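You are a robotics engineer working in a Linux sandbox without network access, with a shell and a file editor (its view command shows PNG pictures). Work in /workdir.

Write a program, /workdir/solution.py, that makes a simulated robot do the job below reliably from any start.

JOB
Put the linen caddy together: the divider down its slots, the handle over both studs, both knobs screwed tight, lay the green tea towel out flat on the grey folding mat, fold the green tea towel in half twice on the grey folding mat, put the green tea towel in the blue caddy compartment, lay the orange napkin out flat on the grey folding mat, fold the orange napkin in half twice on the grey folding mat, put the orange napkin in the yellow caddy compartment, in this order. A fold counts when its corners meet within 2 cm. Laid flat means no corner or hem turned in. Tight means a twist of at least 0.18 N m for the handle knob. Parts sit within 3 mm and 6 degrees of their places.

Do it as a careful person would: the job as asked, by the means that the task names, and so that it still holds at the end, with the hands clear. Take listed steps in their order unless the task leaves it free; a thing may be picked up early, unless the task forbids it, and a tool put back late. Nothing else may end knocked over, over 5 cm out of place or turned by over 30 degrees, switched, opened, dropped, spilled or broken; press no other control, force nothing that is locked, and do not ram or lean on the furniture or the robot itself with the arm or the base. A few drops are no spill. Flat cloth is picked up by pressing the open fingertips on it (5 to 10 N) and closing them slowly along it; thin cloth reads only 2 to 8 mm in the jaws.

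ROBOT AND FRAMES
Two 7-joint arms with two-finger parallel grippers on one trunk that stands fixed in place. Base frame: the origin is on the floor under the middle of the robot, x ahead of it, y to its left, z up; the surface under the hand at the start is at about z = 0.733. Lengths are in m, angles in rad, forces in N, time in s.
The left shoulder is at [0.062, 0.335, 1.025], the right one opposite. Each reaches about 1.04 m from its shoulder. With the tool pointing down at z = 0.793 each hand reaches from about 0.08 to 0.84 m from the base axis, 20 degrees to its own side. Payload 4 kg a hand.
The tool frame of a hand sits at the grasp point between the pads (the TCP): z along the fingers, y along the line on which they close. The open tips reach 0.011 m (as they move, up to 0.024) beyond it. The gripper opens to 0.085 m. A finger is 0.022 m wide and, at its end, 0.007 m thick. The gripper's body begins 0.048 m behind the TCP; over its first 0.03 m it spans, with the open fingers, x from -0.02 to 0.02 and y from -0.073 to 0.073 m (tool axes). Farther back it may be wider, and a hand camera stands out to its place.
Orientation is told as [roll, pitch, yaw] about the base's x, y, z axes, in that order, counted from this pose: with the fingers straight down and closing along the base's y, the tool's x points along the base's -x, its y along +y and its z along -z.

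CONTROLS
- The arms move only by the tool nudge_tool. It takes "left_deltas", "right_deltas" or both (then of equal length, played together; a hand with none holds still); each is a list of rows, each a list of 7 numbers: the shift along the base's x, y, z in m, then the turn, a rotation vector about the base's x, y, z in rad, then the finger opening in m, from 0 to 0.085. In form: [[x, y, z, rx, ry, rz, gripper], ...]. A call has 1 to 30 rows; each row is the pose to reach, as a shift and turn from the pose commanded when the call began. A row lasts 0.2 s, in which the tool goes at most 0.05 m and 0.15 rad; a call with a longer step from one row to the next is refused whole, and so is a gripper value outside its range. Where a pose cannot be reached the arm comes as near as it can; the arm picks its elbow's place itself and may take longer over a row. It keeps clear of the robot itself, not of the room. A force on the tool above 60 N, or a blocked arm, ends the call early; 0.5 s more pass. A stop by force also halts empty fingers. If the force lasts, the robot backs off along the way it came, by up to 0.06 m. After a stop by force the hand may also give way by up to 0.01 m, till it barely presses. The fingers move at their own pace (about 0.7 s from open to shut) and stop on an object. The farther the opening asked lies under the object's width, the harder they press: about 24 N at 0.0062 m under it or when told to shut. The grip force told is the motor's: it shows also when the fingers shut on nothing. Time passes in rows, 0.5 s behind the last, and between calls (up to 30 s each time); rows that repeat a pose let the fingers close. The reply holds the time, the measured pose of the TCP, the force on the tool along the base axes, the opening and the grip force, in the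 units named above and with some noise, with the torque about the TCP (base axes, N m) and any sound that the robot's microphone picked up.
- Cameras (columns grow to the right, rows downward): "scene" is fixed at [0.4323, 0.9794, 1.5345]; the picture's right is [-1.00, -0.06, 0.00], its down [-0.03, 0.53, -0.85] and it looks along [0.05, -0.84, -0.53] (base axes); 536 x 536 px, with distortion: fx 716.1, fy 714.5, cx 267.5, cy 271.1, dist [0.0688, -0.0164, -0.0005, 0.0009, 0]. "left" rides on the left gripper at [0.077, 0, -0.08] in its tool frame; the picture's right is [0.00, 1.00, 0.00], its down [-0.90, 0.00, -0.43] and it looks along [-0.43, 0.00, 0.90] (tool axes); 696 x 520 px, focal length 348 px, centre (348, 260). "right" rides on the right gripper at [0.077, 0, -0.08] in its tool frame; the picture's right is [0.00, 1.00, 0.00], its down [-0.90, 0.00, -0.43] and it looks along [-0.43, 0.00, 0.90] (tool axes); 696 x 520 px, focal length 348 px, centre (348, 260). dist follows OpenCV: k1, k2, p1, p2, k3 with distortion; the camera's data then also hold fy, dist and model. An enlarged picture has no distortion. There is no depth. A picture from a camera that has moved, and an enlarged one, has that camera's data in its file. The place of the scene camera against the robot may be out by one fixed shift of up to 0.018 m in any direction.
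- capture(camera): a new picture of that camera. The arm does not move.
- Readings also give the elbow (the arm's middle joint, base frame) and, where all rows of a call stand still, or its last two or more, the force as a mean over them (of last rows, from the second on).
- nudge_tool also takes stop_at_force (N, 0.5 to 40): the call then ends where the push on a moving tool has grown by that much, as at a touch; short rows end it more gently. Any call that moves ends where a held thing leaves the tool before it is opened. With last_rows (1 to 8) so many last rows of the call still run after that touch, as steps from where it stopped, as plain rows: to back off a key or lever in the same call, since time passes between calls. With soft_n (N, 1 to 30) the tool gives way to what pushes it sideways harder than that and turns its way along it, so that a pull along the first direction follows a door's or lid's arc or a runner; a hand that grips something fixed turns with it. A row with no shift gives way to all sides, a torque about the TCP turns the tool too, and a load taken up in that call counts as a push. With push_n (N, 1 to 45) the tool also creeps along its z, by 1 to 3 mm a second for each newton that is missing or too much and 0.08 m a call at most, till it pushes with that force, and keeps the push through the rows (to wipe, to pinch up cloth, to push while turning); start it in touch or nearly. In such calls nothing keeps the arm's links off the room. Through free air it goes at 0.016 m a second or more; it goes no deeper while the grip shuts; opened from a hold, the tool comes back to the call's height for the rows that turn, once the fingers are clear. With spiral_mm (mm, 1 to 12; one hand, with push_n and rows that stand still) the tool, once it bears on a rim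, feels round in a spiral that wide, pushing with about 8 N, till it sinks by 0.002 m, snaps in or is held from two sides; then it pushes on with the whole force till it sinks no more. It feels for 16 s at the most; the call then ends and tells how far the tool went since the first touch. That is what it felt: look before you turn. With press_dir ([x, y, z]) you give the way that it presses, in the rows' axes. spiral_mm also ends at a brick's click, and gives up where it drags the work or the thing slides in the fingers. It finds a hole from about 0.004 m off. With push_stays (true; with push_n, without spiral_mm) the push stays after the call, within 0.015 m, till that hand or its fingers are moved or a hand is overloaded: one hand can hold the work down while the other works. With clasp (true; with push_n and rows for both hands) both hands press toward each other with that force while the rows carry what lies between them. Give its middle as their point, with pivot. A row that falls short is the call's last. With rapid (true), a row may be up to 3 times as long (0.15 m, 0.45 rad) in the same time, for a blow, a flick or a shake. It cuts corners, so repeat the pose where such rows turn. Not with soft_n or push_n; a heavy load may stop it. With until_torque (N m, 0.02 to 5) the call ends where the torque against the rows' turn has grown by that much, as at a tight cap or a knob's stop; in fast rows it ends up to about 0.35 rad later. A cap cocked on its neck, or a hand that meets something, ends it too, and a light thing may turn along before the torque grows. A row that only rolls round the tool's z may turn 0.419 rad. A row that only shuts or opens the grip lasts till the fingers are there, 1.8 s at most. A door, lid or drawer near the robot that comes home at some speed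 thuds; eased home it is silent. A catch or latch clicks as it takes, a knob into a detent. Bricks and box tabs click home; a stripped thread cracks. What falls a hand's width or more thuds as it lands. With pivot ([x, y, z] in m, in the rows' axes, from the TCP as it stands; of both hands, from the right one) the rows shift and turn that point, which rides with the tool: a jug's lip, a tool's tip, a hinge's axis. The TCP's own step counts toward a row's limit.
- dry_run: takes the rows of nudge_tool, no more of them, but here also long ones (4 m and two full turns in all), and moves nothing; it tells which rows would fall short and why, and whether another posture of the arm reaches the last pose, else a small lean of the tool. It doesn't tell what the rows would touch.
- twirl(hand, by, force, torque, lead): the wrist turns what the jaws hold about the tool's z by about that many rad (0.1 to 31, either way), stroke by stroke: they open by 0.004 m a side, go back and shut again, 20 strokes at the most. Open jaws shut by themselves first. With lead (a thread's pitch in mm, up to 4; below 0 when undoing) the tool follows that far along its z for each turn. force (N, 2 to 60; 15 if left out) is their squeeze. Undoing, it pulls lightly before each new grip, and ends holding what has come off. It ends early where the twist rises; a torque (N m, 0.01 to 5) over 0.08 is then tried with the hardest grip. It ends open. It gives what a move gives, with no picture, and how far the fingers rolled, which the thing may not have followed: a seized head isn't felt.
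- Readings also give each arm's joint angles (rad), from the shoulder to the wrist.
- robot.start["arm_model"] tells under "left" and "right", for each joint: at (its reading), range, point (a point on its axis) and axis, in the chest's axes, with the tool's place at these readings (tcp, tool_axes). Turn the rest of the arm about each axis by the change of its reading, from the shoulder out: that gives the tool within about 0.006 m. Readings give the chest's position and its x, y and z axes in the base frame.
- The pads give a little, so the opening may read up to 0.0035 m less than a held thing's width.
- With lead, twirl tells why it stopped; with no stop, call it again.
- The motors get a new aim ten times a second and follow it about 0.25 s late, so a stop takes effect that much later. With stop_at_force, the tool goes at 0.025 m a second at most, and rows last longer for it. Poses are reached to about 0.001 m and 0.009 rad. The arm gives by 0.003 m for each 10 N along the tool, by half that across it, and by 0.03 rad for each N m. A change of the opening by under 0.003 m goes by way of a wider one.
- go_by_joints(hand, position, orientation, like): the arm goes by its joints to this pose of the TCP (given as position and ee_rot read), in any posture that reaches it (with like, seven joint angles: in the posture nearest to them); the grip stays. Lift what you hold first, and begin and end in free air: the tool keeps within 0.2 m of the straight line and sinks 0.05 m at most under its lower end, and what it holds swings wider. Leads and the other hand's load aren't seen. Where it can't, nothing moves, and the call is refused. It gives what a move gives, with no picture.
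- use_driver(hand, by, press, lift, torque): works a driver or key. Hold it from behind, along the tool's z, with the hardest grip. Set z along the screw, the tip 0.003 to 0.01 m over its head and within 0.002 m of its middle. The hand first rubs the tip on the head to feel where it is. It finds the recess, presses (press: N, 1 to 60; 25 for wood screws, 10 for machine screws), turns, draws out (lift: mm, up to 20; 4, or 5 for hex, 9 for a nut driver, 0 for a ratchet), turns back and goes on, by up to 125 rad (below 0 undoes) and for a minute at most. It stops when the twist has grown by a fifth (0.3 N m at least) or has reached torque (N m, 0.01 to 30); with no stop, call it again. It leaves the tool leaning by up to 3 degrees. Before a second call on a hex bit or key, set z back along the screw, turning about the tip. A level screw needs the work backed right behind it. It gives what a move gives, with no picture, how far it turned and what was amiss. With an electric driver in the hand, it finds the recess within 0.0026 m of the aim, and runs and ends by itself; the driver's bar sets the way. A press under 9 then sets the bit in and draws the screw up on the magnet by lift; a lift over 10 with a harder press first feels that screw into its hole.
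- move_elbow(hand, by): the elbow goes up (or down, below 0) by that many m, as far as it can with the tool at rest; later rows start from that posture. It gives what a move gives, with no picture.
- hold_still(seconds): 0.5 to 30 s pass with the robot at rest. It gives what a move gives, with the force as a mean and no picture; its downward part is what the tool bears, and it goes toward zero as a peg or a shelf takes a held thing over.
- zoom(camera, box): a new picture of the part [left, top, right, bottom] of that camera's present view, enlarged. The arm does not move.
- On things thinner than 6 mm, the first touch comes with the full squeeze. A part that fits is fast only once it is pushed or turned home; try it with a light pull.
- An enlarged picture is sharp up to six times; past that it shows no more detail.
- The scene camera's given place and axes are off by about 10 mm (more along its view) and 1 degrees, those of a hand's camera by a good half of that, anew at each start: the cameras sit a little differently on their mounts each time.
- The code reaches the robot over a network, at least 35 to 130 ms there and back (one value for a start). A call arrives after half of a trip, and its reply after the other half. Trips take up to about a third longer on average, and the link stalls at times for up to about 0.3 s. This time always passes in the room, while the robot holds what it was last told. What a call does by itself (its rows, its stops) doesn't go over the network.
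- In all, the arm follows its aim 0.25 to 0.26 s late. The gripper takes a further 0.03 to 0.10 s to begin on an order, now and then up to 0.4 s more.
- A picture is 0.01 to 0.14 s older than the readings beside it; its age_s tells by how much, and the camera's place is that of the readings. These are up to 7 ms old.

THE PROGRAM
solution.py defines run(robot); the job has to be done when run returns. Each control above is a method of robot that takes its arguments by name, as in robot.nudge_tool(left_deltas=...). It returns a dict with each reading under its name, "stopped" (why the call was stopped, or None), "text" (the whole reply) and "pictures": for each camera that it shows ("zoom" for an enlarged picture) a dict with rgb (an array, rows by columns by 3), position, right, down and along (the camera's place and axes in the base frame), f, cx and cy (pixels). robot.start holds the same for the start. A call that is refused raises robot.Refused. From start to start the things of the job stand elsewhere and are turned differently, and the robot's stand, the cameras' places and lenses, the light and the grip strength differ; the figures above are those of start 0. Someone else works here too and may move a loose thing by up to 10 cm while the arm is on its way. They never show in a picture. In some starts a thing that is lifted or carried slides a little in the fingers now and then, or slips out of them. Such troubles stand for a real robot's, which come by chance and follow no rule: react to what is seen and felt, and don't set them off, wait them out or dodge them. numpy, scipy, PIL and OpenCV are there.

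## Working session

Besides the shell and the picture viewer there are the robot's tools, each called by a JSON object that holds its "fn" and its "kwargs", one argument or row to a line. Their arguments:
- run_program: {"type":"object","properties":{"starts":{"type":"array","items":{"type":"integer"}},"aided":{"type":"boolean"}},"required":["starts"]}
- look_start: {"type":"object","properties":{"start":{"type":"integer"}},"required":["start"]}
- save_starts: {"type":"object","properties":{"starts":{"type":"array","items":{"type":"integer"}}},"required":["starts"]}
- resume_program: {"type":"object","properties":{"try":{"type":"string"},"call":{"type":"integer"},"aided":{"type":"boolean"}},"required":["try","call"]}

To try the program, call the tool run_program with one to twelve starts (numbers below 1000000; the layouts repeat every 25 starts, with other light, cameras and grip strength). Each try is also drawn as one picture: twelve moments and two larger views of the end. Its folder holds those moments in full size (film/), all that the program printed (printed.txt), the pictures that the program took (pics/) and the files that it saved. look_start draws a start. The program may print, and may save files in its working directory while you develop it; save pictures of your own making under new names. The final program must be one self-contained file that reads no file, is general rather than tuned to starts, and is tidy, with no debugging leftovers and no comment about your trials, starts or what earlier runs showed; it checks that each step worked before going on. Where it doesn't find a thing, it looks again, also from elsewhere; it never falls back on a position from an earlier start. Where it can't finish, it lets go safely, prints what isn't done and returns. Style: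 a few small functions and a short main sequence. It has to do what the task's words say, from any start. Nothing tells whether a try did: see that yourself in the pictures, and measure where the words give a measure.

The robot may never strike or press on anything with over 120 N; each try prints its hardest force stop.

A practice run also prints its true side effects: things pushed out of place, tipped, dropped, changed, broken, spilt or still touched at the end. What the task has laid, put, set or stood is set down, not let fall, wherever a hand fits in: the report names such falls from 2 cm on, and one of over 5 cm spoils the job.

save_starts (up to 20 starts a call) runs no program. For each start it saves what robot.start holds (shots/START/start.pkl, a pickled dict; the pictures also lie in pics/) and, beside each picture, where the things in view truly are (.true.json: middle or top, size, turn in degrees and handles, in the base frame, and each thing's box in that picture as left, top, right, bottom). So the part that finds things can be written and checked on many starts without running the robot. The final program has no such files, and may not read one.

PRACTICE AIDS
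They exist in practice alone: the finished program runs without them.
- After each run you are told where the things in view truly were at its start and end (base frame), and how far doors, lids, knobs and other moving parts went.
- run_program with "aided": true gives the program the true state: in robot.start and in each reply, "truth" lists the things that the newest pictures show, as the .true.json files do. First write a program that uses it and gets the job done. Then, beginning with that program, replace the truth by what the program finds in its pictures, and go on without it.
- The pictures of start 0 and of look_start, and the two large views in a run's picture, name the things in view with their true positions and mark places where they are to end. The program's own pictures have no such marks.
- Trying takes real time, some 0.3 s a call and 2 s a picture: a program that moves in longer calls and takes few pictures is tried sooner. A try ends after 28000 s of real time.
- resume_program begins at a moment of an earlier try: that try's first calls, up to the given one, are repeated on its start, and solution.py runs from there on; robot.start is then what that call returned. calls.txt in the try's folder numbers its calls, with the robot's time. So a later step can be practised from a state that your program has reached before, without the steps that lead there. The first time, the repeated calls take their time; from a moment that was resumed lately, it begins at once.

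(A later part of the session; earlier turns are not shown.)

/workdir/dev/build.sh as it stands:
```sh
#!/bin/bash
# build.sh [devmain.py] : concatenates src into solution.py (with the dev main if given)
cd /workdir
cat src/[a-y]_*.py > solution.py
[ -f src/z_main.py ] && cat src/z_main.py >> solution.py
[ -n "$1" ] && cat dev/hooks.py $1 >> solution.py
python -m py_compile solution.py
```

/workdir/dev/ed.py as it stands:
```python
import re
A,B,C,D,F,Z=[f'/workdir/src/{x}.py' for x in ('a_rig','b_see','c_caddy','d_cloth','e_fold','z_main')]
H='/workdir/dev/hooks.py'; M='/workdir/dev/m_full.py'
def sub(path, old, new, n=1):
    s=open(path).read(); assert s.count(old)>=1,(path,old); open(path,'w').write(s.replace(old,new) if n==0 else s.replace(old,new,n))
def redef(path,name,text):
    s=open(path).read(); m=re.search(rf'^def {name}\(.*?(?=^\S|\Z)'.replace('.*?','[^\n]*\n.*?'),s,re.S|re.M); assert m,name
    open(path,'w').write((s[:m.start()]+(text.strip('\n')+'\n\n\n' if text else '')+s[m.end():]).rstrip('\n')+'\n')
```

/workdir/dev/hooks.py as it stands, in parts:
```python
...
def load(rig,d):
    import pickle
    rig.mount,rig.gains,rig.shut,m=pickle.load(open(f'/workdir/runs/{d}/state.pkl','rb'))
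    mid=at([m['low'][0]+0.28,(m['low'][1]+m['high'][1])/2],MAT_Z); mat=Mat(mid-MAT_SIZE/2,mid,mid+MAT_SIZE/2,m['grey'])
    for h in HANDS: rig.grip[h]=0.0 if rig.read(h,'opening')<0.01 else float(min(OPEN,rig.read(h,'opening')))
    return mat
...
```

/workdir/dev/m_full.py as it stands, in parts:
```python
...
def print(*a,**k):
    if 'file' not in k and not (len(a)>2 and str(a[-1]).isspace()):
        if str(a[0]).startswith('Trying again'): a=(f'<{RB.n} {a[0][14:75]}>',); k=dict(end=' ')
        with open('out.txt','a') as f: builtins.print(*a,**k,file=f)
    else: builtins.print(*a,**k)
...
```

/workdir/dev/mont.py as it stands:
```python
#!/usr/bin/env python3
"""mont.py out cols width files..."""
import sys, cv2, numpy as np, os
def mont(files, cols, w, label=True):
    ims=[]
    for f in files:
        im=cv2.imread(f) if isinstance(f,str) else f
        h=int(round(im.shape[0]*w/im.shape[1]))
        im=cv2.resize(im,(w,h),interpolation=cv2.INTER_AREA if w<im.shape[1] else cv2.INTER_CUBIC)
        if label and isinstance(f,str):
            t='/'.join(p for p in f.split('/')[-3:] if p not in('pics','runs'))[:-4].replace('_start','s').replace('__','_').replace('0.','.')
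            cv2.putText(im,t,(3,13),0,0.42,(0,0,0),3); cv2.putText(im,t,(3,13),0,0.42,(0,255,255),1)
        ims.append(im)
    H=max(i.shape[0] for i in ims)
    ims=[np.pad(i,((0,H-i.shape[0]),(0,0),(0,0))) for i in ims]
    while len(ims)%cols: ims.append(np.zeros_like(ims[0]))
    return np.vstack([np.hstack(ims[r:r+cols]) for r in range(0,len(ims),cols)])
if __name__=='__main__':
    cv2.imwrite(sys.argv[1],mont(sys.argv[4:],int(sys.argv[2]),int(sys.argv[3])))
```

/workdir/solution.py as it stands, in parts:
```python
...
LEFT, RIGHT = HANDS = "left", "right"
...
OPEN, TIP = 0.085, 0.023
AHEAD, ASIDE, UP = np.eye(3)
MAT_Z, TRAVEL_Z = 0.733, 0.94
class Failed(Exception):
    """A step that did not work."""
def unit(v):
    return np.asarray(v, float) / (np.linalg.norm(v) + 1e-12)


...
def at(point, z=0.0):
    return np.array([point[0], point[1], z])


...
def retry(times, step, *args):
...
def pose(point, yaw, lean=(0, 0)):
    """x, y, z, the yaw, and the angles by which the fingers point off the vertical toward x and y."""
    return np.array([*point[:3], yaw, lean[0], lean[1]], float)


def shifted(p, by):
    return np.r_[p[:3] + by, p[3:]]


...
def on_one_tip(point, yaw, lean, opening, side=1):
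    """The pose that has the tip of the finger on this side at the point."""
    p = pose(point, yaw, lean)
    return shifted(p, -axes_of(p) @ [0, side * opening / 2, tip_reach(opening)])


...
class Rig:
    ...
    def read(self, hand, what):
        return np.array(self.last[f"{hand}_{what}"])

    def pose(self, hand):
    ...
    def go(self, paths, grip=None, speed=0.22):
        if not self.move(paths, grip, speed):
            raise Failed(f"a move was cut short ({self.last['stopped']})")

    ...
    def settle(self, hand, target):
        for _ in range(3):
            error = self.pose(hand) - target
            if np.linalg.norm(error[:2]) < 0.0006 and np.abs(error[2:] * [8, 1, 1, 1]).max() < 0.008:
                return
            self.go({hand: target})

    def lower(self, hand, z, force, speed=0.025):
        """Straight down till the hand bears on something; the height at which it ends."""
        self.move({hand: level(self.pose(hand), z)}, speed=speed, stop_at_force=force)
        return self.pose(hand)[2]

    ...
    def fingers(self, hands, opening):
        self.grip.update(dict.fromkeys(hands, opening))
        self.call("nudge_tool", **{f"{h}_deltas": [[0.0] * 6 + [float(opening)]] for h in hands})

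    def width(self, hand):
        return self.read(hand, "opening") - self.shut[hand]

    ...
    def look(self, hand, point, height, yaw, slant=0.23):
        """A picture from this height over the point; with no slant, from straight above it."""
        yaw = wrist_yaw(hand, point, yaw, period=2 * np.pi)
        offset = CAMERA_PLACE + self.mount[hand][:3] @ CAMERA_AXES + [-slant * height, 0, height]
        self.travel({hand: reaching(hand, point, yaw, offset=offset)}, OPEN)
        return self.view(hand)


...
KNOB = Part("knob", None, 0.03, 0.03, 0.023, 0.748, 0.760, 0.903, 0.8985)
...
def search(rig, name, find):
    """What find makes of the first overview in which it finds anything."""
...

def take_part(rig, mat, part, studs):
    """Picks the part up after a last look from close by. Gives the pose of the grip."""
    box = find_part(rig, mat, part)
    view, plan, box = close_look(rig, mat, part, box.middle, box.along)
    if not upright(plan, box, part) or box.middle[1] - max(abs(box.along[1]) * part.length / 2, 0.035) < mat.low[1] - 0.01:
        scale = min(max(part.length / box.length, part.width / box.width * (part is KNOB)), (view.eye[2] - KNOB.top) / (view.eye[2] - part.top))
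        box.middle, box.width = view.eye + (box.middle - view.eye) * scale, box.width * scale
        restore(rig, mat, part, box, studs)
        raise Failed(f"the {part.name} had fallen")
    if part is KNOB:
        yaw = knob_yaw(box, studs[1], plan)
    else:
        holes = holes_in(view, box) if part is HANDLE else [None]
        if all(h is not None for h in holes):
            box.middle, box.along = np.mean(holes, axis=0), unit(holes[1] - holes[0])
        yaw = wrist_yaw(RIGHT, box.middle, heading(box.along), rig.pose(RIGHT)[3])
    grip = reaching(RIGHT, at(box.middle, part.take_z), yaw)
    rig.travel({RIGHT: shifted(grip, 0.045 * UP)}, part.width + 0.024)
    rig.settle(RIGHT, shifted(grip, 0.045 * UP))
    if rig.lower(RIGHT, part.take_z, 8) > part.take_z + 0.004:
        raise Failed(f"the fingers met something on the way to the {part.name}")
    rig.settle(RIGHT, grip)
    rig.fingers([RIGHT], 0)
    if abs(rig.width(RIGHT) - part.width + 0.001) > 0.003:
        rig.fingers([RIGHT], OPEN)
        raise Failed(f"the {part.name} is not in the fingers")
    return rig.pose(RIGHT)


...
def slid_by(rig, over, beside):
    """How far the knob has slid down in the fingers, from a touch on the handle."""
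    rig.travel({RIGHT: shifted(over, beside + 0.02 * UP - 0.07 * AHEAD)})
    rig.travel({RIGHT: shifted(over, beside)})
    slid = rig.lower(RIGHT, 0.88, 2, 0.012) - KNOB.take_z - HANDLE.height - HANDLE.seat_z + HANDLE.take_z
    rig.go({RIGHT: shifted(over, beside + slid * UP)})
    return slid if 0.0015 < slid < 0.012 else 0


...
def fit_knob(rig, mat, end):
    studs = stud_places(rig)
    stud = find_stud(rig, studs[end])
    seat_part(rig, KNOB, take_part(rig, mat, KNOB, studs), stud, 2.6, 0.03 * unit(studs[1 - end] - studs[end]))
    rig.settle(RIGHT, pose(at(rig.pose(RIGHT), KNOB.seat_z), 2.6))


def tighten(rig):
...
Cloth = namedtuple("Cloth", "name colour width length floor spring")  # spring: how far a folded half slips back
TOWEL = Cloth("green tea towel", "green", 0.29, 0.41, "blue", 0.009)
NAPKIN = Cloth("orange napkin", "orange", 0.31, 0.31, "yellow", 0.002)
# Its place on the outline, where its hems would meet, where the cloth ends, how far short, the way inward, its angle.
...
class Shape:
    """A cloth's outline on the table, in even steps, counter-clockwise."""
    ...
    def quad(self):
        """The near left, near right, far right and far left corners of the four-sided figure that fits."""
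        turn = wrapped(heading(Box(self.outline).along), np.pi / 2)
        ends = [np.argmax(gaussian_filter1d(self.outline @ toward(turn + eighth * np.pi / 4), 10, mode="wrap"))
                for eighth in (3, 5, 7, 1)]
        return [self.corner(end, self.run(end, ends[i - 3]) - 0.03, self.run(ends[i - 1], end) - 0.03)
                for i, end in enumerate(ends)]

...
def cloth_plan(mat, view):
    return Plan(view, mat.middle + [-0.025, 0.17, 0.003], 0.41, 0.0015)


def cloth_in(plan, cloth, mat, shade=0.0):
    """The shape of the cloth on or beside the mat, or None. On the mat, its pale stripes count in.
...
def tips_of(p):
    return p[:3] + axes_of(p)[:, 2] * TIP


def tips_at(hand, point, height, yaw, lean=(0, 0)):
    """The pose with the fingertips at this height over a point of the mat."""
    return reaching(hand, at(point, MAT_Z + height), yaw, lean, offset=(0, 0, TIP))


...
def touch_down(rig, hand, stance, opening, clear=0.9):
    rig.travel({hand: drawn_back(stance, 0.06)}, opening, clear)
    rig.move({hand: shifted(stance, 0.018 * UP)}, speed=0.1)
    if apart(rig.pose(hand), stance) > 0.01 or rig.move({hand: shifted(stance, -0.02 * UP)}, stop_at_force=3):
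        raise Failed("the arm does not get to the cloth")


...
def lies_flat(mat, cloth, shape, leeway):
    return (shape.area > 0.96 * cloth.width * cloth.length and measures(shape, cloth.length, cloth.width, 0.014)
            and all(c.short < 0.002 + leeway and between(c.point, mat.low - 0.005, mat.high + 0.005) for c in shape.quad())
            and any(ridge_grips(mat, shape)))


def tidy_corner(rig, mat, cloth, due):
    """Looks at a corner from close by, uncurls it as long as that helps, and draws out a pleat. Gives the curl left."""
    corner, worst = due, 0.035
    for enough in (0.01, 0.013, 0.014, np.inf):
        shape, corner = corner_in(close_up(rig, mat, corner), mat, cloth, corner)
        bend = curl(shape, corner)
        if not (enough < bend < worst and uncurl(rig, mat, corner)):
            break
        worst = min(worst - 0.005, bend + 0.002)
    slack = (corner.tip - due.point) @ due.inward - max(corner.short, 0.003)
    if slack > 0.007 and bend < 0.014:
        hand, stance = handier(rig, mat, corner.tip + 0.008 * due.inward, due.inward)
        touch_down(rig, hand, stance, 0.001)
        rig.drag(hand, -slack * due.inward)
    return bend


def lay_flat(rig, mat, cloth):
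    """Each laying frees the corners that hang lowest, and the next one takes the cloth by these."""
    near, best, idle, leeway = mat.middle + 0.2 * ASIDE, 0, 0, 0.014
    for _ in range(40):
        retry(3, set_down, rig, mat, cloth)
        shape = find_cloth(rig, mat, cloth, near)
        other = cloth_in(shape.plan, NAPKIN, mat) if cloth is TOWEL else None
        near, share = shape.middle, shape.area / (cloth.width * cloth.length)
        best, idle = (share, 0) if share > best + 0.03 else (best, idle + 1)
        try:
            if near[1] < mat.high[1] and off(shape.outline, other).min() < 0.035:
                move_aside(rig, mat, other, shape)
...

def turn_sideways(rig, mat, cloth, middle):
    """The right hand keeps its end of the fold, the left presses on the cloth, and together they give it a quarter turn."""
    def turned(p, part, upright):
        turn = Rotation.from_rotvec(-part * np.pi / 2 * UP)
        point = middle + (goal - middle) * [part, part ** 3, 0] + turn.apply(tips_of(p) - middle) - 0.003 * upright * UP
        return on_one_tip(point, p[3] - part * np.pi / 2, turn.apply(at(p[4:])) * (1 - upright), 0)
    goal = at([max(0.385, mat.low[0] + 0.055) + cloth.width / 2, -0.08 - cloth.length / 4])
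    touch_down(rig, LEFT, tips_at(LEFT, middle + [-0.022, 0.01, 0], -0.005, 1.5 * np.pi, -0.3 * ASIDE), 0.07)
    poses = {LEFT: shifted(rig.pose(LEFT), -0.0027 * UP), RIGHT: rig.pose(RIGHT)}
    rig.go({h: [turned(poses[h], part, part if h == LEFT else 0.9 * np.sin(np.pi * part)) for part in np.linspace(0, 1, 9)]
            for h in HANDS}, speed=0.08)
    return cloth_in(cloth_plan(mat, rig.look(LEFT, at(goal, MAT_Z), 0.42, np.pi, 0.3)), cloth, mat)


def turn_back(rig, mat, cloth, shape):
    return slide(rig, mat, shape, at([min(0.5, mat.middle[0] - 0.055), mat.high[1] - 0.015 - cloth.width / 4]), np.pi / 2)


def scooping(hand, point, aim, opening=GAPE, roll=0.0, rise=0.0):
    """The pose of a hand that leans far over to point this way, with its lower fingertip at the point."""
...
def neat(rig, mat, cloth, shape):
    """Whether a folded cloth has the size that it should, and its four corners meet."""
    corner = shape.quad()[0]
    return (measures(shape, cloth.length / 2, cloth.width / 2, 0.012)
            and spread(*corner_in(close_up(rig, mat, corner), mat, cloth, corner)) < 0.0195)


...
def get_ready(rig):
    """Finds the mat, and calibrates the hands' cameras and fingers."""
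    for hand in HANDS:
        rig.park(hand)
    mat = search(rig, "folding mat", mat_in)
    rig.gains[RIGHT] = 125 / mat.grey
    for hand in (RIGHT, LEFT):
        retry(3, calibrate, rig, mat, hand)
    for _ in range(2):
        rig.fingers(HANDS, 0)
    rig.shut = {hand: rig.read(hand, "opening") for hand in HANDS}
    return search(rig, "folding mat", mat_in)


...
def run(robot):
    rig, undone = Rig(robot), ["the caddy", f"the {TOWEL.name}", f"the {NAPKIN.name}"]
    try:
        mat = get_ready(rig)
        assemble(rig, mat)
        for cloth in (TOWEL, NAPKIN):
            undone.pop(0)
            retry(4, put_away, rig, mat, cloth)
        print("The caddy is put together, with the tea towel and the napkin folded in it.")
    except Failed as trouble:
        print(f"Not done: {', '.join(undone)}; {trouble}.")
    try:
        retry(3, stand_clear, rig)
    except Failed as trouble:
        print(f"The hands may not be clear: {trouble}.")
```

```bash
cd /workdir; cat > dev/t_off.py <<'E'
import sys,glob,pickle,re,json; sys.path.insert(0,'/workdir')
from solution import *
for d in sorted(sum((glob.glob(f'runs/{a}_*') for a in sys.argv[1:]),[])):
    L=[l for l in open(d+'/log.txt') if l[0]!='#']; s=open(d+'/out.txt').read()
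    for r in map(json.loads,open(d+'/rec.jsonl')):
        if r['what']!='turn': continue
        l=[l for l in L[:r['n']] if '| R p' in l][-1]; m=re.search(r'R p(\[.*?\]) r(\[.*?\]).*? o([\d.]+)',l); p=np.array(eval(m.group(1))); tip=p+Rotation.from_euler('xyz',eval(m.group(2))).apply(-UP)*TIP
        sh=Shape(pickle.load(open(f"{d}/s{r['pic']:02d}.pkl",'rb'))['outline']); a,b=sh.quad()[:2]; al=unit(a.point-b.point)
        c=re.search(rf"TURN {r['n']} \S* c([\d.]+)",s)
        print(d[-3:],r['cloth'][0],round((tip-b.point)@al*1000),round((tip-b.point)@np.cross(al,UP)*1000),'w',round(float(m.group(3))*1000,1),'c',c and c.group(1),r['sides'][0],r['sides'][2],r['m'],end=' | ')
E
python dev/t_off.py 121 124; sed -n 432,441p runs/124_start160/log.txt | cut -c1-600;  python dev/mont.py view/a.png 5 320 runs/124_start160/v2[45]_*.png runs/124_start160/v9[67]_*.png runs/124_start173/v5[89]_*.png runs/124_start171/v6[56]_*.png runs/124_start155/v5[78]_*.png
```

```text
126 g 13 11 w 2.6 c 2.2 198 203 _m2,13 | 126 o 20 13 w 2.1 c 1.7 150 156 _m4,8 | 131 g 16 15 w 2.3 c 2.8 204 204 _m5,4 | 131 g 15 14 w 2.2 c 2.4 200 209 _m2,12 | 131 o 20 14 w 2.1 c 2.0 149 157 _m8,7 | 432 t=1170.4 (3.2s) nudge_tool {'left_deltas': 3,'right_deltas': 3} | L p[0.5094,-0.0093,0.8157] r[0.002,-0.002,-1.616] F[-0.4,-0.6,0.2] M[0.01,-0.03,-0.01] o0.0025 g22.0 q7=-1.831 | R p[0.4964,-0.2652,0.8141] r[0.0,0.0,-1.623] F[-0.4,0.1,0.5] M[-0.01,0.01,0.01] o0.0025 g21.6 q7=0.789
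433 t=1174.4 (8.6s) nudge_tool {'left_deltas': 17,'right_deltas': 17} | L p[0.164,-0.0214,0.9468] r[-0.648,0.003,-1.567] F[1.3,0.1,0.1] M[0.0,-0.05,0.01] o0.0025 g21.6 q7=-2.164 | R p[0.1654,-0.2818,0.947] r[-0.653,-0.002,-1.565] F[0.1,-0.2,0.4] M[0.0,-0.04,0.0] o0.0025 g21.8 q7=1.079
434 t=1176.3 (4.3s) nudge_tool {'left_deltas': 7,'right_deltas': 7} | L p[0.196,-0.024,0.8864] r[-0.555,-0.003,-1.569] F[0.0,0.4,0.3] M[-0.05,-0.01,0.02] o0.0025 g21.9 q7=-2.093 | R p[0.1957,-0.2803,0.8881] r[-0.546,0.003,-1.573] F[-1.2,0.2,-0.4] M[-0.05,-0.01,0.0] o0.0025 g22.0 q7=1.004
435 t=1180.5 (9.7s) nudge_tool {'left_deltas': 17,'right_deltas': 17} | L p[0.5586,-0.0223,0.7726] r[-0.436,-0.011,-1.567] F[0.3,0.2,0.2] M[0.02,0.02,-0.02] o0.0025 g21.7 q7=-2.018 | R p[0.5583,-0.282,0.7717] r[-0.453,0.002,-1.572] F[0.6,0.6,-0.7] M[0.0,0.05,-0.02] o0.0025 g21.9 q7=1.192
436 t=1181.7 (1.9s) nudge_tool {'left_deltas': 1} | L p[0.5585,-0.0223,0.7725] r[-0.436,-0.011,-1.567] F[1.5,-0.2,-0.2] M[0.01,0.01,-0.05] o0.0451 g0.0 q7=-2.018 {'left_mean force': [-0.32,0.01,-0.09],'right_mean force': [0.09,-0.08,-0.61]}
437 t=1186.2 (6.6s) nudge_tool {'left_deltas': 2} | L p[0.5835,-0.0204,0.8249] r[-0.405,-0.024,-1.563] F[-1.3,0.6,0.2] M[-0.05,-0.01,0.0] o0.0451 g0.1 q7=-2.124
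438 t=1187.0 (1.2s) nudge_tool {'left_deltas': 8} | L p[0.5833,-0.021,0.825] r[-0.405,-0.026,-1.564] F[1.0,0.6,-0.2] M[0.01,-0.01,-0.04] o0.0701 g0.1 q7=-2.126 {'left hand out of reach,approached as far as the arm can': 'row 1 (row 1: joint 4,6 at its end (1 is at the shoulder); short by 0.045 m and 0.017 rad)'}
439 t=1189.9 (4.9s) nudge_tool {'left_deltas': 10} | L p[0.4445,-0.1351,0.7675] r[0.003,-0.297,-1.569] F[-0.6,0.1,-0.4] M[-0.01,0.0,0.0] o0.0701 g0.1 q7=-1.429
440 t=1191.4 (2.5s) nudge_tool {'left_deltas': 1,'stop_at_force': 3} | L p[0.4441,-0.1359,0.7536] r[0.002,-0.297,-1.571] F[-1.5,-0.2,1.4] M[0.05,-0.01,0.01] o0.0701 g0.5 q7=-1.421 STOP:stopped in row 1 (left hand): the force on the tool changed by as much as was asked; the commanded pose now lies on the row's line,as far along as the tool got {'stopped in row 1 (left hand)': "the force on the tool changed by as much as was asked; the commanded pose now lies on the row's line,as far along as the tool got"}
441 t=1195.6 (10.1s) nudge_tool {'left_deltas': 18,'right_deltas': 18} | L p[0.5393,-0.161,0.7512] r[-0.003,-0.004,3.142] F[-1.2,0.2,5.5] M[-0.1,0.04,0.01] o0.0704 g1.3 q7=-0.389 | R p[0.4003,-0.2739,0.7718] r[-0.45,0.004,3.14] F[-0.5,-0.8,0.1] M[0.02,-0.04,0.05] o0.0025 g21.8 q7=0.222Traceback (most recent call last):
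  File "/workdir/dev/t_off.py", line 5, in <module>
    for r in map(json.loads,open(d+'/rec.jsonl')):
                            ~~~~^^^^^^^^^^^^^^^^
FileNotFoundError: [Errno 2] No such file or directory: 'runs/121_start132/rec.jsonl'
```

View /workdir/view/a.png

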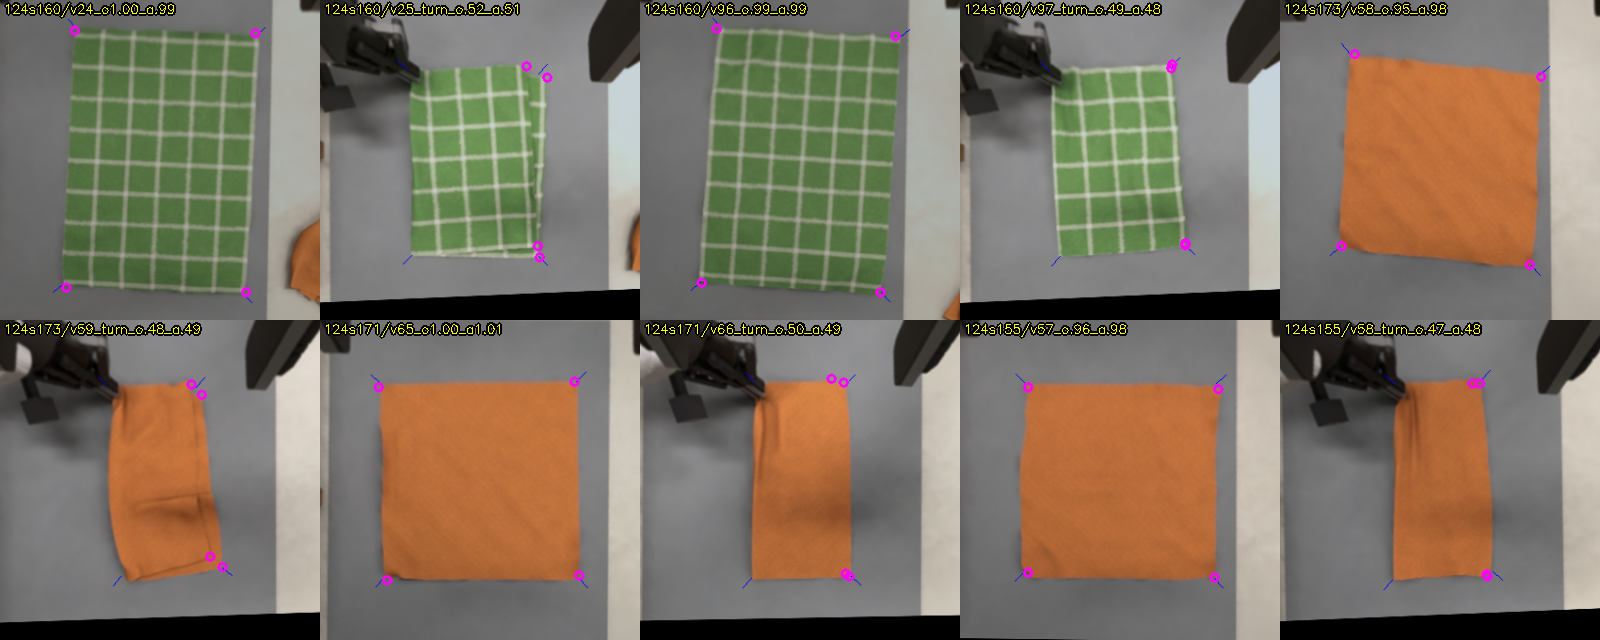

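```bash
cd /workdir; sed -i "s#    for r in map(json.loads,open(d+'/rec.jsonl')):#    for r in map(json.loads,open(d+'/rec.jsonl') if glob.glob(d+'/rec.jsonl') else []):#" dev/t_off.py; python dev/t_off.py 121 124 | tr '|' '\n' | grep ' o ' | sort -k3 -n | tr '\n' '|'; r=runs/124_start; python dev/mont.py view/a.png 6 266 $(ls ${r}*/v*lc.png | while read f; do python -c "
import cv2,sys
i=cv2.imread('$f').astype(int); sys.exit(0 if ((i[...,2]-i[...,0])>100).sum()>5000 else 1)" && echo $f; done)
```

```text
 171 o 11 23 w 1.9 c 1.5 149 158 _m7,21 | 137 o 12 18 w 1.7 c 2.2 153 156 _m7,2 | 155 o 12 23 w 2.4 c 1.4 136 160 _m6,11 | 144 o 13 13 w 2.0 c 1.8 152 155 _m8,14 | 155 o 14 21 w 1.9 c 1.5 138 161 _m3,13 | 154 o 15 9 w 1.9 c 2.2 153 153 _m8,4 | 173 o 15 17 w 1.4 c 1.5 145 174 _m25,23 | 133 o 16 16 w 2.0 c 2.2 153 158 _m7,6 | 142 o 16 15 w 1.8 c 1.8 155 153 _m4,7 | 161 o 16 20 w 2.0 c 1.8 155 154 _m5,5 | 171 o 16 20 w 2.0 c 2.4 154 154 _m6,5 | 149 o 17 16 w 1.9 c 2.0 152 156 _m4,3 | 154 o 17 14 w 2.0 c 2.3 151 153 _m5,14 | 133 o 18 12 w 2.0 c 2.1 154 155 _m2,5 | 149 o 19 15 w 2.0 c 2.0 152 156 _m6,6 | 152 o 19 21 w 2.1 c 1.9 154 156 _m2,2 | 126 o 20 13 w 2.1 c 1.7 150 156 _m4,8 | 131 o 20 14 w 2.1 c 2.0 149 157 _m8,7 | 172 o 20 23 w 2.0 c 2.0 154 155 _m5,3 | 173 o 20 12 w 2.1 c 2.1 146 157 _m4,20 | 137 o 21 22 w 1.9 c 2.1 154 157 _m5,2 | 155 o 21 15 w 1.9 c 2.3 150 156 _m1,8 | 164 o 21 16 w 2.1 c 1.8 155 155 _m6,6 | 164 o 21 17 w 2.3 c 1.9 153 155 _m2,13 | 144 o 22 20 w 1.9 c 2.2 156 156 _m9,6 | 145 o 22 17 w 2.0 c 1.7 154 154 _m9,5 | 151 o 24 11 w 1.9 c 2.4 151 154 _m12,9 | 145 o 25 18 w 1.8 c 2.1 153 154 _m5,2 |
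```

View /workdir/view/a.png

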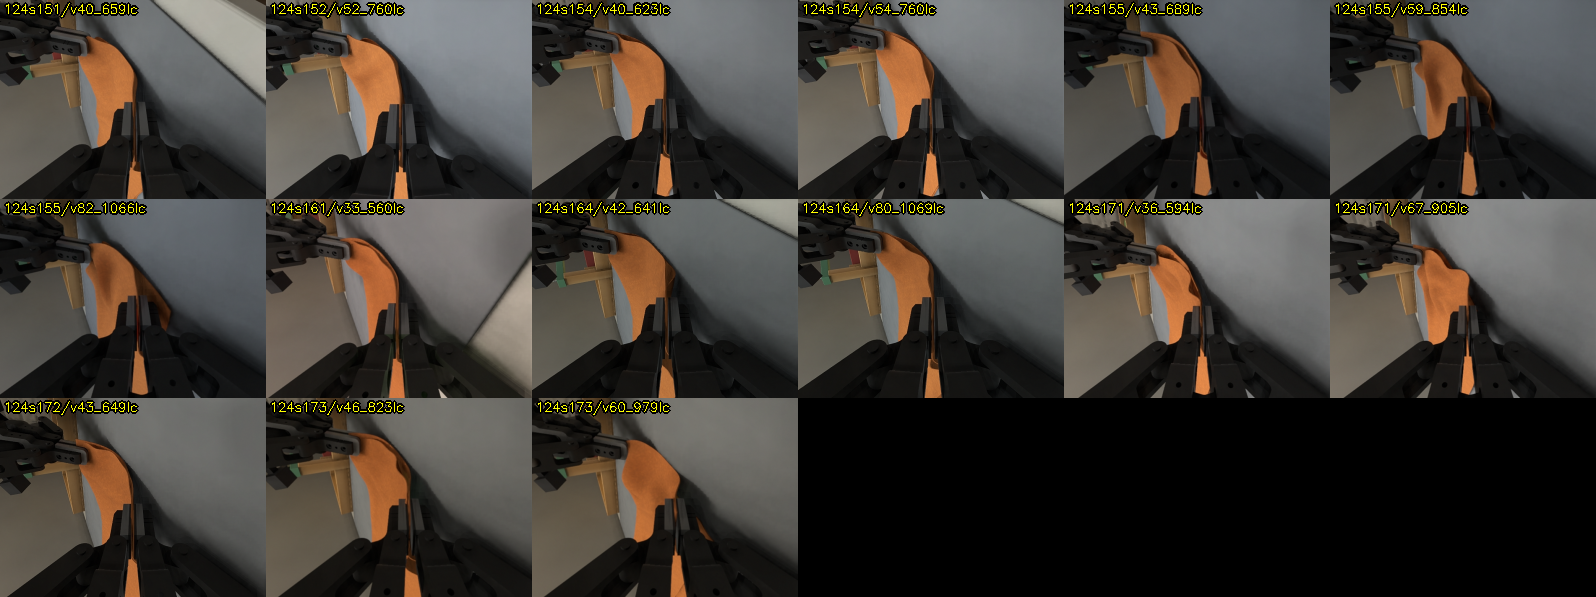

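```bash
cd /workdir; cp -r src dev/src_124; cat > /tmp/e.py <<'E'
import sys; sys.path.insert(0,'dev')
from ed import *
redef(F,'turn_sideways','''
def turn_sideways(rig, mat, cloth, middle):
    """The right hand keeps its end of the fold, the left presses on the cloth, and together they give it a quarter turn.

    They end with a pull toward the fold, which draws out what the turn has bunched up.
    """
    def turned(p, part, upright):
        turn = Rotation.from_rotvec(-part * np.pi / 2 * UP)
        aside = np.interp(part, [0, 0.375, 1], [middle[1], goal[1] + 0.045, goal[1] + 0.025])
        point = at([middle[0] + (goal - middle)[0] * part, aside], -0.003 * upright) + turn.apply(tips_of(p) - middle)
        return on_one_tip(point, p[3] - part * np.pi / 2, turn.apply(at(p[4:])) * (1 - upright), 0)
    goal = at([max(0.385, mat.low[0] + 0.055) + cloth.width / 2, -0.08 - cloth.length / 4])
    touch_down(rig, LEFT, tips_at(LEFT, middle + [-0.022, 0.01, 0], -0.005, 1.5 * np.pi, -0.3 * ASIDE), 0.07)
    parts = np.linspace(0, 1, 9)
    paths = {LEFT: [turned(shifted(rig.pose(LEFT), -0.0027 * UP), part, part) for part in parts],
             RIGHT: [turned(rig.pose(RIGHT), part, 0.9 * np.sin(np.pi * part)) for part in parts]}
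    rig.go({hand: [*path, shifted(path[-1], -0.025 * ASIDE)] for hand, path in paths.items()}, speed=0.08)
    return cloth_in(cloth_plan(mat, rig.look(LEFT, at(goal, MAT_Z), 0.42, np.pi, 0.3)), cloth, mat)
''')
sub(D,'"blue", 0.009)','"blue", 0.012)'); sub(D,'"yellow", 0.002)','"yellow", 0.007)')
sub(D,'c.short < 0.002 + leeway','c.short < 0.0045 + leeway / 2')
sub(D,'0, 0, 0.014\n','0, 0, 0.015\n'); sub(D,'(0.01, 0.013, 0.014, np.inf)','(0.0115, 0.013, 0.014, np.inf)')
sub(F,'< 0.0195)','< 0.0185)')
sub(Z,'retry(4, put_away','retry(7, put_away'); sub(Z,'retry(3, calibrate','retry(4, calibrate')
sub(C,'rig.lower(RIGHT, 0.88, 2, 0.012)','rig.lower(RIGHT, 0.88, 3, 0.012)')
sub(C,'2.6, 0.03 * unit(','2.6, 0.05 * unit(')
sub(C,'''KNOB.seat_z), 2.6))
''','''KNOB.seat_z), 2.6))
    grasp(rig, KNOB)
''')
sub(C,'''    rig.settle(RIGHT, grip)
    rig.fingers([RIGHT], 0)
    if abs(rig.width(RIGHT) - part.width + 0.001) > 0.003:
        rig.fingers([RIGHT], OPEN)
        raise Failed(f"the {part.name} is not in the fingers")
''','''    rig.settle(RIGHT, grip)
    grasp(rig, part)
''')
sub(C,'def take_part(','''def grasp(rig, part):
    rig.fingers([RIGHT], 0)
    if abs(rig.width(RIGHT) - part.width + 0.001) > 0.003:
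        rig.fingers([RIGHT], OPEN)
        raise Failed(f"the {part.name} is not in the fingers")


def take_part(''')
E
python /tmp/e.py; dev/build.sh; grep -h twirl runs/124_start1[56]1/log.txt | sed 's/{.left_mean.*fingers/fingers/' | cut -c1-330; grep -l leant runs/124_*/log.txt; grep -h leant runs/124_*/log.txt | cut -c1-700 | head -5; awk 'length>120' solution.py | wc -l
```

```text
189 t=391.1 (38.6s) twirl {'hand': 'right','by': 31,'lead': 1.0,'torque': 0.25} | R p[0.663,-0.6643,0.897] r[0.011,-0.004,-0.19] F[-0.7,-0.3,0.2] M[0.02,-0.02,0.01] o0.0439 g0.0 q7=-2.698 fingers rolled': 15.359,'strokes': 6}
190 t=462.6 (43.7s) twirl {'hand': 'right','by': 31,'lead': 1.0,'torque': 0.25} | R p[0.6615,-0.6627,0.8956] r[-0.003,-0.002,-0.194] F[0.7,-0.4,-0.7] M[-0.02,0.0,-0.01] o0.0439 g0.0 q7=-2.705 fingers rolled': 15.708,'strokes': 6}
191 t=513.3 (31.1s) twirl {'hand': 'right','by': 31,'lead': 1.0,'torque': 0.25} | R p[0.6621,-0.6629,0.8948] r[-0.002,0.015,-2.987] F[0.2,-0.1,-0.3] M[-0.01,0.03,0.01] o0.0439 g0.1 q7=0.653 STOP:the twist at the wrist rose to the torque asked for fingers rolled': 6.946,'strokes': 5}
222 t=620.0 (41.2s) twirl {'hand': 'right','by': 31,'lead': 1.0,'torque': 0.25} | R p[0.6657,-0.4286,0.8962] r[0.012,0.007,-0.026] F[0.8,-0.3,1.1] M[0.04,0.01,0.04] o0.0439 g0.1 q7=-2.71 fingers rolled': 15.184,'strokes': 6}
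223 t=691.8 (52.7s) twirl {'hand': 'right','by': 31,'lead': 1.0,'torque': 0.25} | R p[0.6662,-0.4278,0.8944] r[0.0,-0.002,-0.213] F[0.5,-0.5,0.0] M[0.0,0.02,0.0] o0.0439 g0.0 q7=-2.871 fingers rolled': 15.882,'strokes': 6}
224 t=742.1 (31.4s) twirl {'hand': 'right','by': 31,'lead': 1.0,'torque': 0.25} | R p[0.6656,-0.4274,0.8943] r[-0.004,0.004,3.122] F[-0.3,0.6,-0.1] M[0.0,0.0,0.0] o0.0439 g0.0 q7=0.131 STOP:the twist at the wrist rose to the torque asked for fingers rolled': 6.946,'strokes': 5}
140 t=328.4 (39.4s) twirl {'hand': 'right','by': 31,'lead': 1.0,'torque': 0.25} | R p[0.5147,-0.7595,0.8964] r[0.009,-0.007,-0.543] F[0.4,-0.6,-0.5] M[-0.01,0.01,0.02] o0.044 g0.1 q7=-2.63 fingers rolled': 15.708,'strokes': 6}
141 t=388.6 (43.6s) twirl {'hand': 'right','by': 31,'lead': 1.0,'torque': 0.25} | R p[0.515,-0.7599,0.8955] r[0.009,-0.005,-0.719] F[-0.6,-0.2,0.5] M[-0.04,0.0,0.0] o0.044 g0.1 q7=-2.77 fingers rolled': 12.741,'strokes': 5}
142 t=450.2 (39.1s) twirl {'hand': 'right','by': 31,'lead': 1.0,'torque': 0.25} | R p[0.5146,-0.7594,0.8954] r[-0.014,-0.004,2.248] F[0.8,0.0,-0.3] M[0.0,-0.04,0.0] o0.044 g0.0 q7=-0.066 STOP:the twist at the wrist rose to the torque asked for fingers rolled': 9.425,'strokes': 6}
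172 t=556.5 (41.3s) twirl {'hand': 'right','by': 31,'lead': 1.0,'torque': 0.25} | R p[0.5142,-0.5241,0.8971] r[0.01,-0.005,-0.895] F[0.3,0.6,-0.4] M[0.0,0.0,0.01] o0.044 g0.0 q7=-3.025 fingers rolled': 16.057,'strokes': 6}
173 t=629.5 (47.6s) twirl {'hand': 'right','by': 31,'lead': 1.0,'torque': 0.25} | R p[0.5142,-0.524,0.8951] r[0.012,-0.002,-0.894] F[-0.1,-0.5,-0.1] M[-0.02,-0.03,0.03] o0.044 g0.0 q7=-3.018 fingers rolled': 15.708,'strokes': 6}
174 t=669.0 (30.0s) twirl {'hand': 'right','by': 31,'lead': 1.0,'torque': 0.25} | R p[0.5146,-0.5235,0.8946] r[-0.002,-0.009,0.107] F[-0.1,0.6,0.0] M[0.0,0.0,-0.02] o0.044 g0.1 q7=-2.173 STOP:the twist at the wrist rose to the torque asked for fingers rolled': 5.62,'strokes': 4}
28
```

```bash
cd /workdir && cat dev/build.sh && dev/build.sh && python -m py_compile solution.py && wc solution.py && grep -n "truth\|open(\|imwrite\|pickle" solution.py | head; cat src/z_main.py
```

```text
#!/bin/bash
# build.sh [devmain.py] : concatenates src into solution.py (with the dev main if given)
cd /workdir
cat src/[a-y]_*.py > solution.py
[ -f src/z_main.py ] && cat src/z_main.py >> solution.py
[ -n "$1" ] && cat dev/hooks.py $1 >> solution.py
python -m py_compile solution.py
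 1551  9928 76385 solution.py


# ---------------------------------------------------------------- the job

def get_ready(rig):
    """Finds the mat, and calibrates the hands' cameras and fingers."""
    for hand in HANDS:
        rig.park(hand)
    mat = search(rig, "folding mat", mat_in)
    rig.gains[RIGHT] = 125 / mat.grey
    for hand in (RIGHT, LEFT):
        retry(4, calibrate, rig, mat, hand)
    for _ in range(2):
        rig.fingers(HANDS, 0)
    rig.shut = {hand: rig.read(hand, "opening") for hand in HANDS}
    return search(rig, "folding mat", mat_in)


def sized(shape, deep, wide):
    if shape is None or not measures(shape, deep, wide, 0.025):
        raise Failed("the cloth is not neatly folded")
    return shape


def put_away(rig, mat, cloth):
    """Lays the cloth out, folds it twice and stows it. If that does not come out well, it is opened up again."""
    length, width = cloth.length / 2, cloth.width / 2
    shape = lay_flat(rig, mat, cloth)
    shape = sized(turn_sideways(rig, mat, cloth, fold_hanging(rig, mat, cloth, shape)), cloth.width, length)
    shape = find_cloth(rig, mat, cloth, fold_over(rig, mat, cloth, shape))
    shape = find_cloth(rig, mat, cloth, turn_back(rig, mat, cloth, shape))
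    if not neat(rig, mat, cloth, shape):
        draw_out(rig, mat, cloth, shape.quad()[0].tip + 0.055 * shape.quad()[0].inward)
        raise Failed(f"the corners of the {cloth.name} do not meet")
    floor = find_floor(rig, cloth)
    try:
        stow(rig, mat, shape, floor)
    except Failed as trouble:
        print(f"Trying again: {trouble}.")
        set_down(rig, mat, cloth)
        rig.park(RIGHT)
    shape = packet_in(rig, cloth, floor)
    if shape is None:
        raise Failed(f"the {cloth.name} is not in its compartment")
    if not measures(shape, length, width, 0.03):
        retry(3, take_out, rig, mat, cloth, floor, shape)
        raise Failed(f"the {cloth.name} did not stay neatly folded")


def stand_clear(rig):
    """Sets down whatever is still held, and takes the hands away."""
    for hand in HANDS:
        if holds(rig, hand):
            rig.lower(hand, MAT_Z + TIP + 0.005, 3)
    rig.release(HANDS)
    for hand in HANDS:
        rig.park(hand)


def run(robot):
    rig, undone = Rig(robot), ["the caddy", f"the {TOWEL.name}", f"the {NAPKIN.name}"]
    try:
        mat = get_ready(rig)
        assemble(rig, mat)
        for cloth in (TOWEL, NAPKIN):
            undone.pop(0)
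            retry(7, put_away, rig, mat, cloth)
        print("The caddy is put together, with the tea towel and the napkin folded in it.")
    except Failed as trouble:
        print(f"Not done: {', '.join(undone)}; {trouble}.")
    try:
        retry(3, stand_clear, rig)
    except Failed as trouble:
        print(f"The hands may not be clear: {trouble}.")
```

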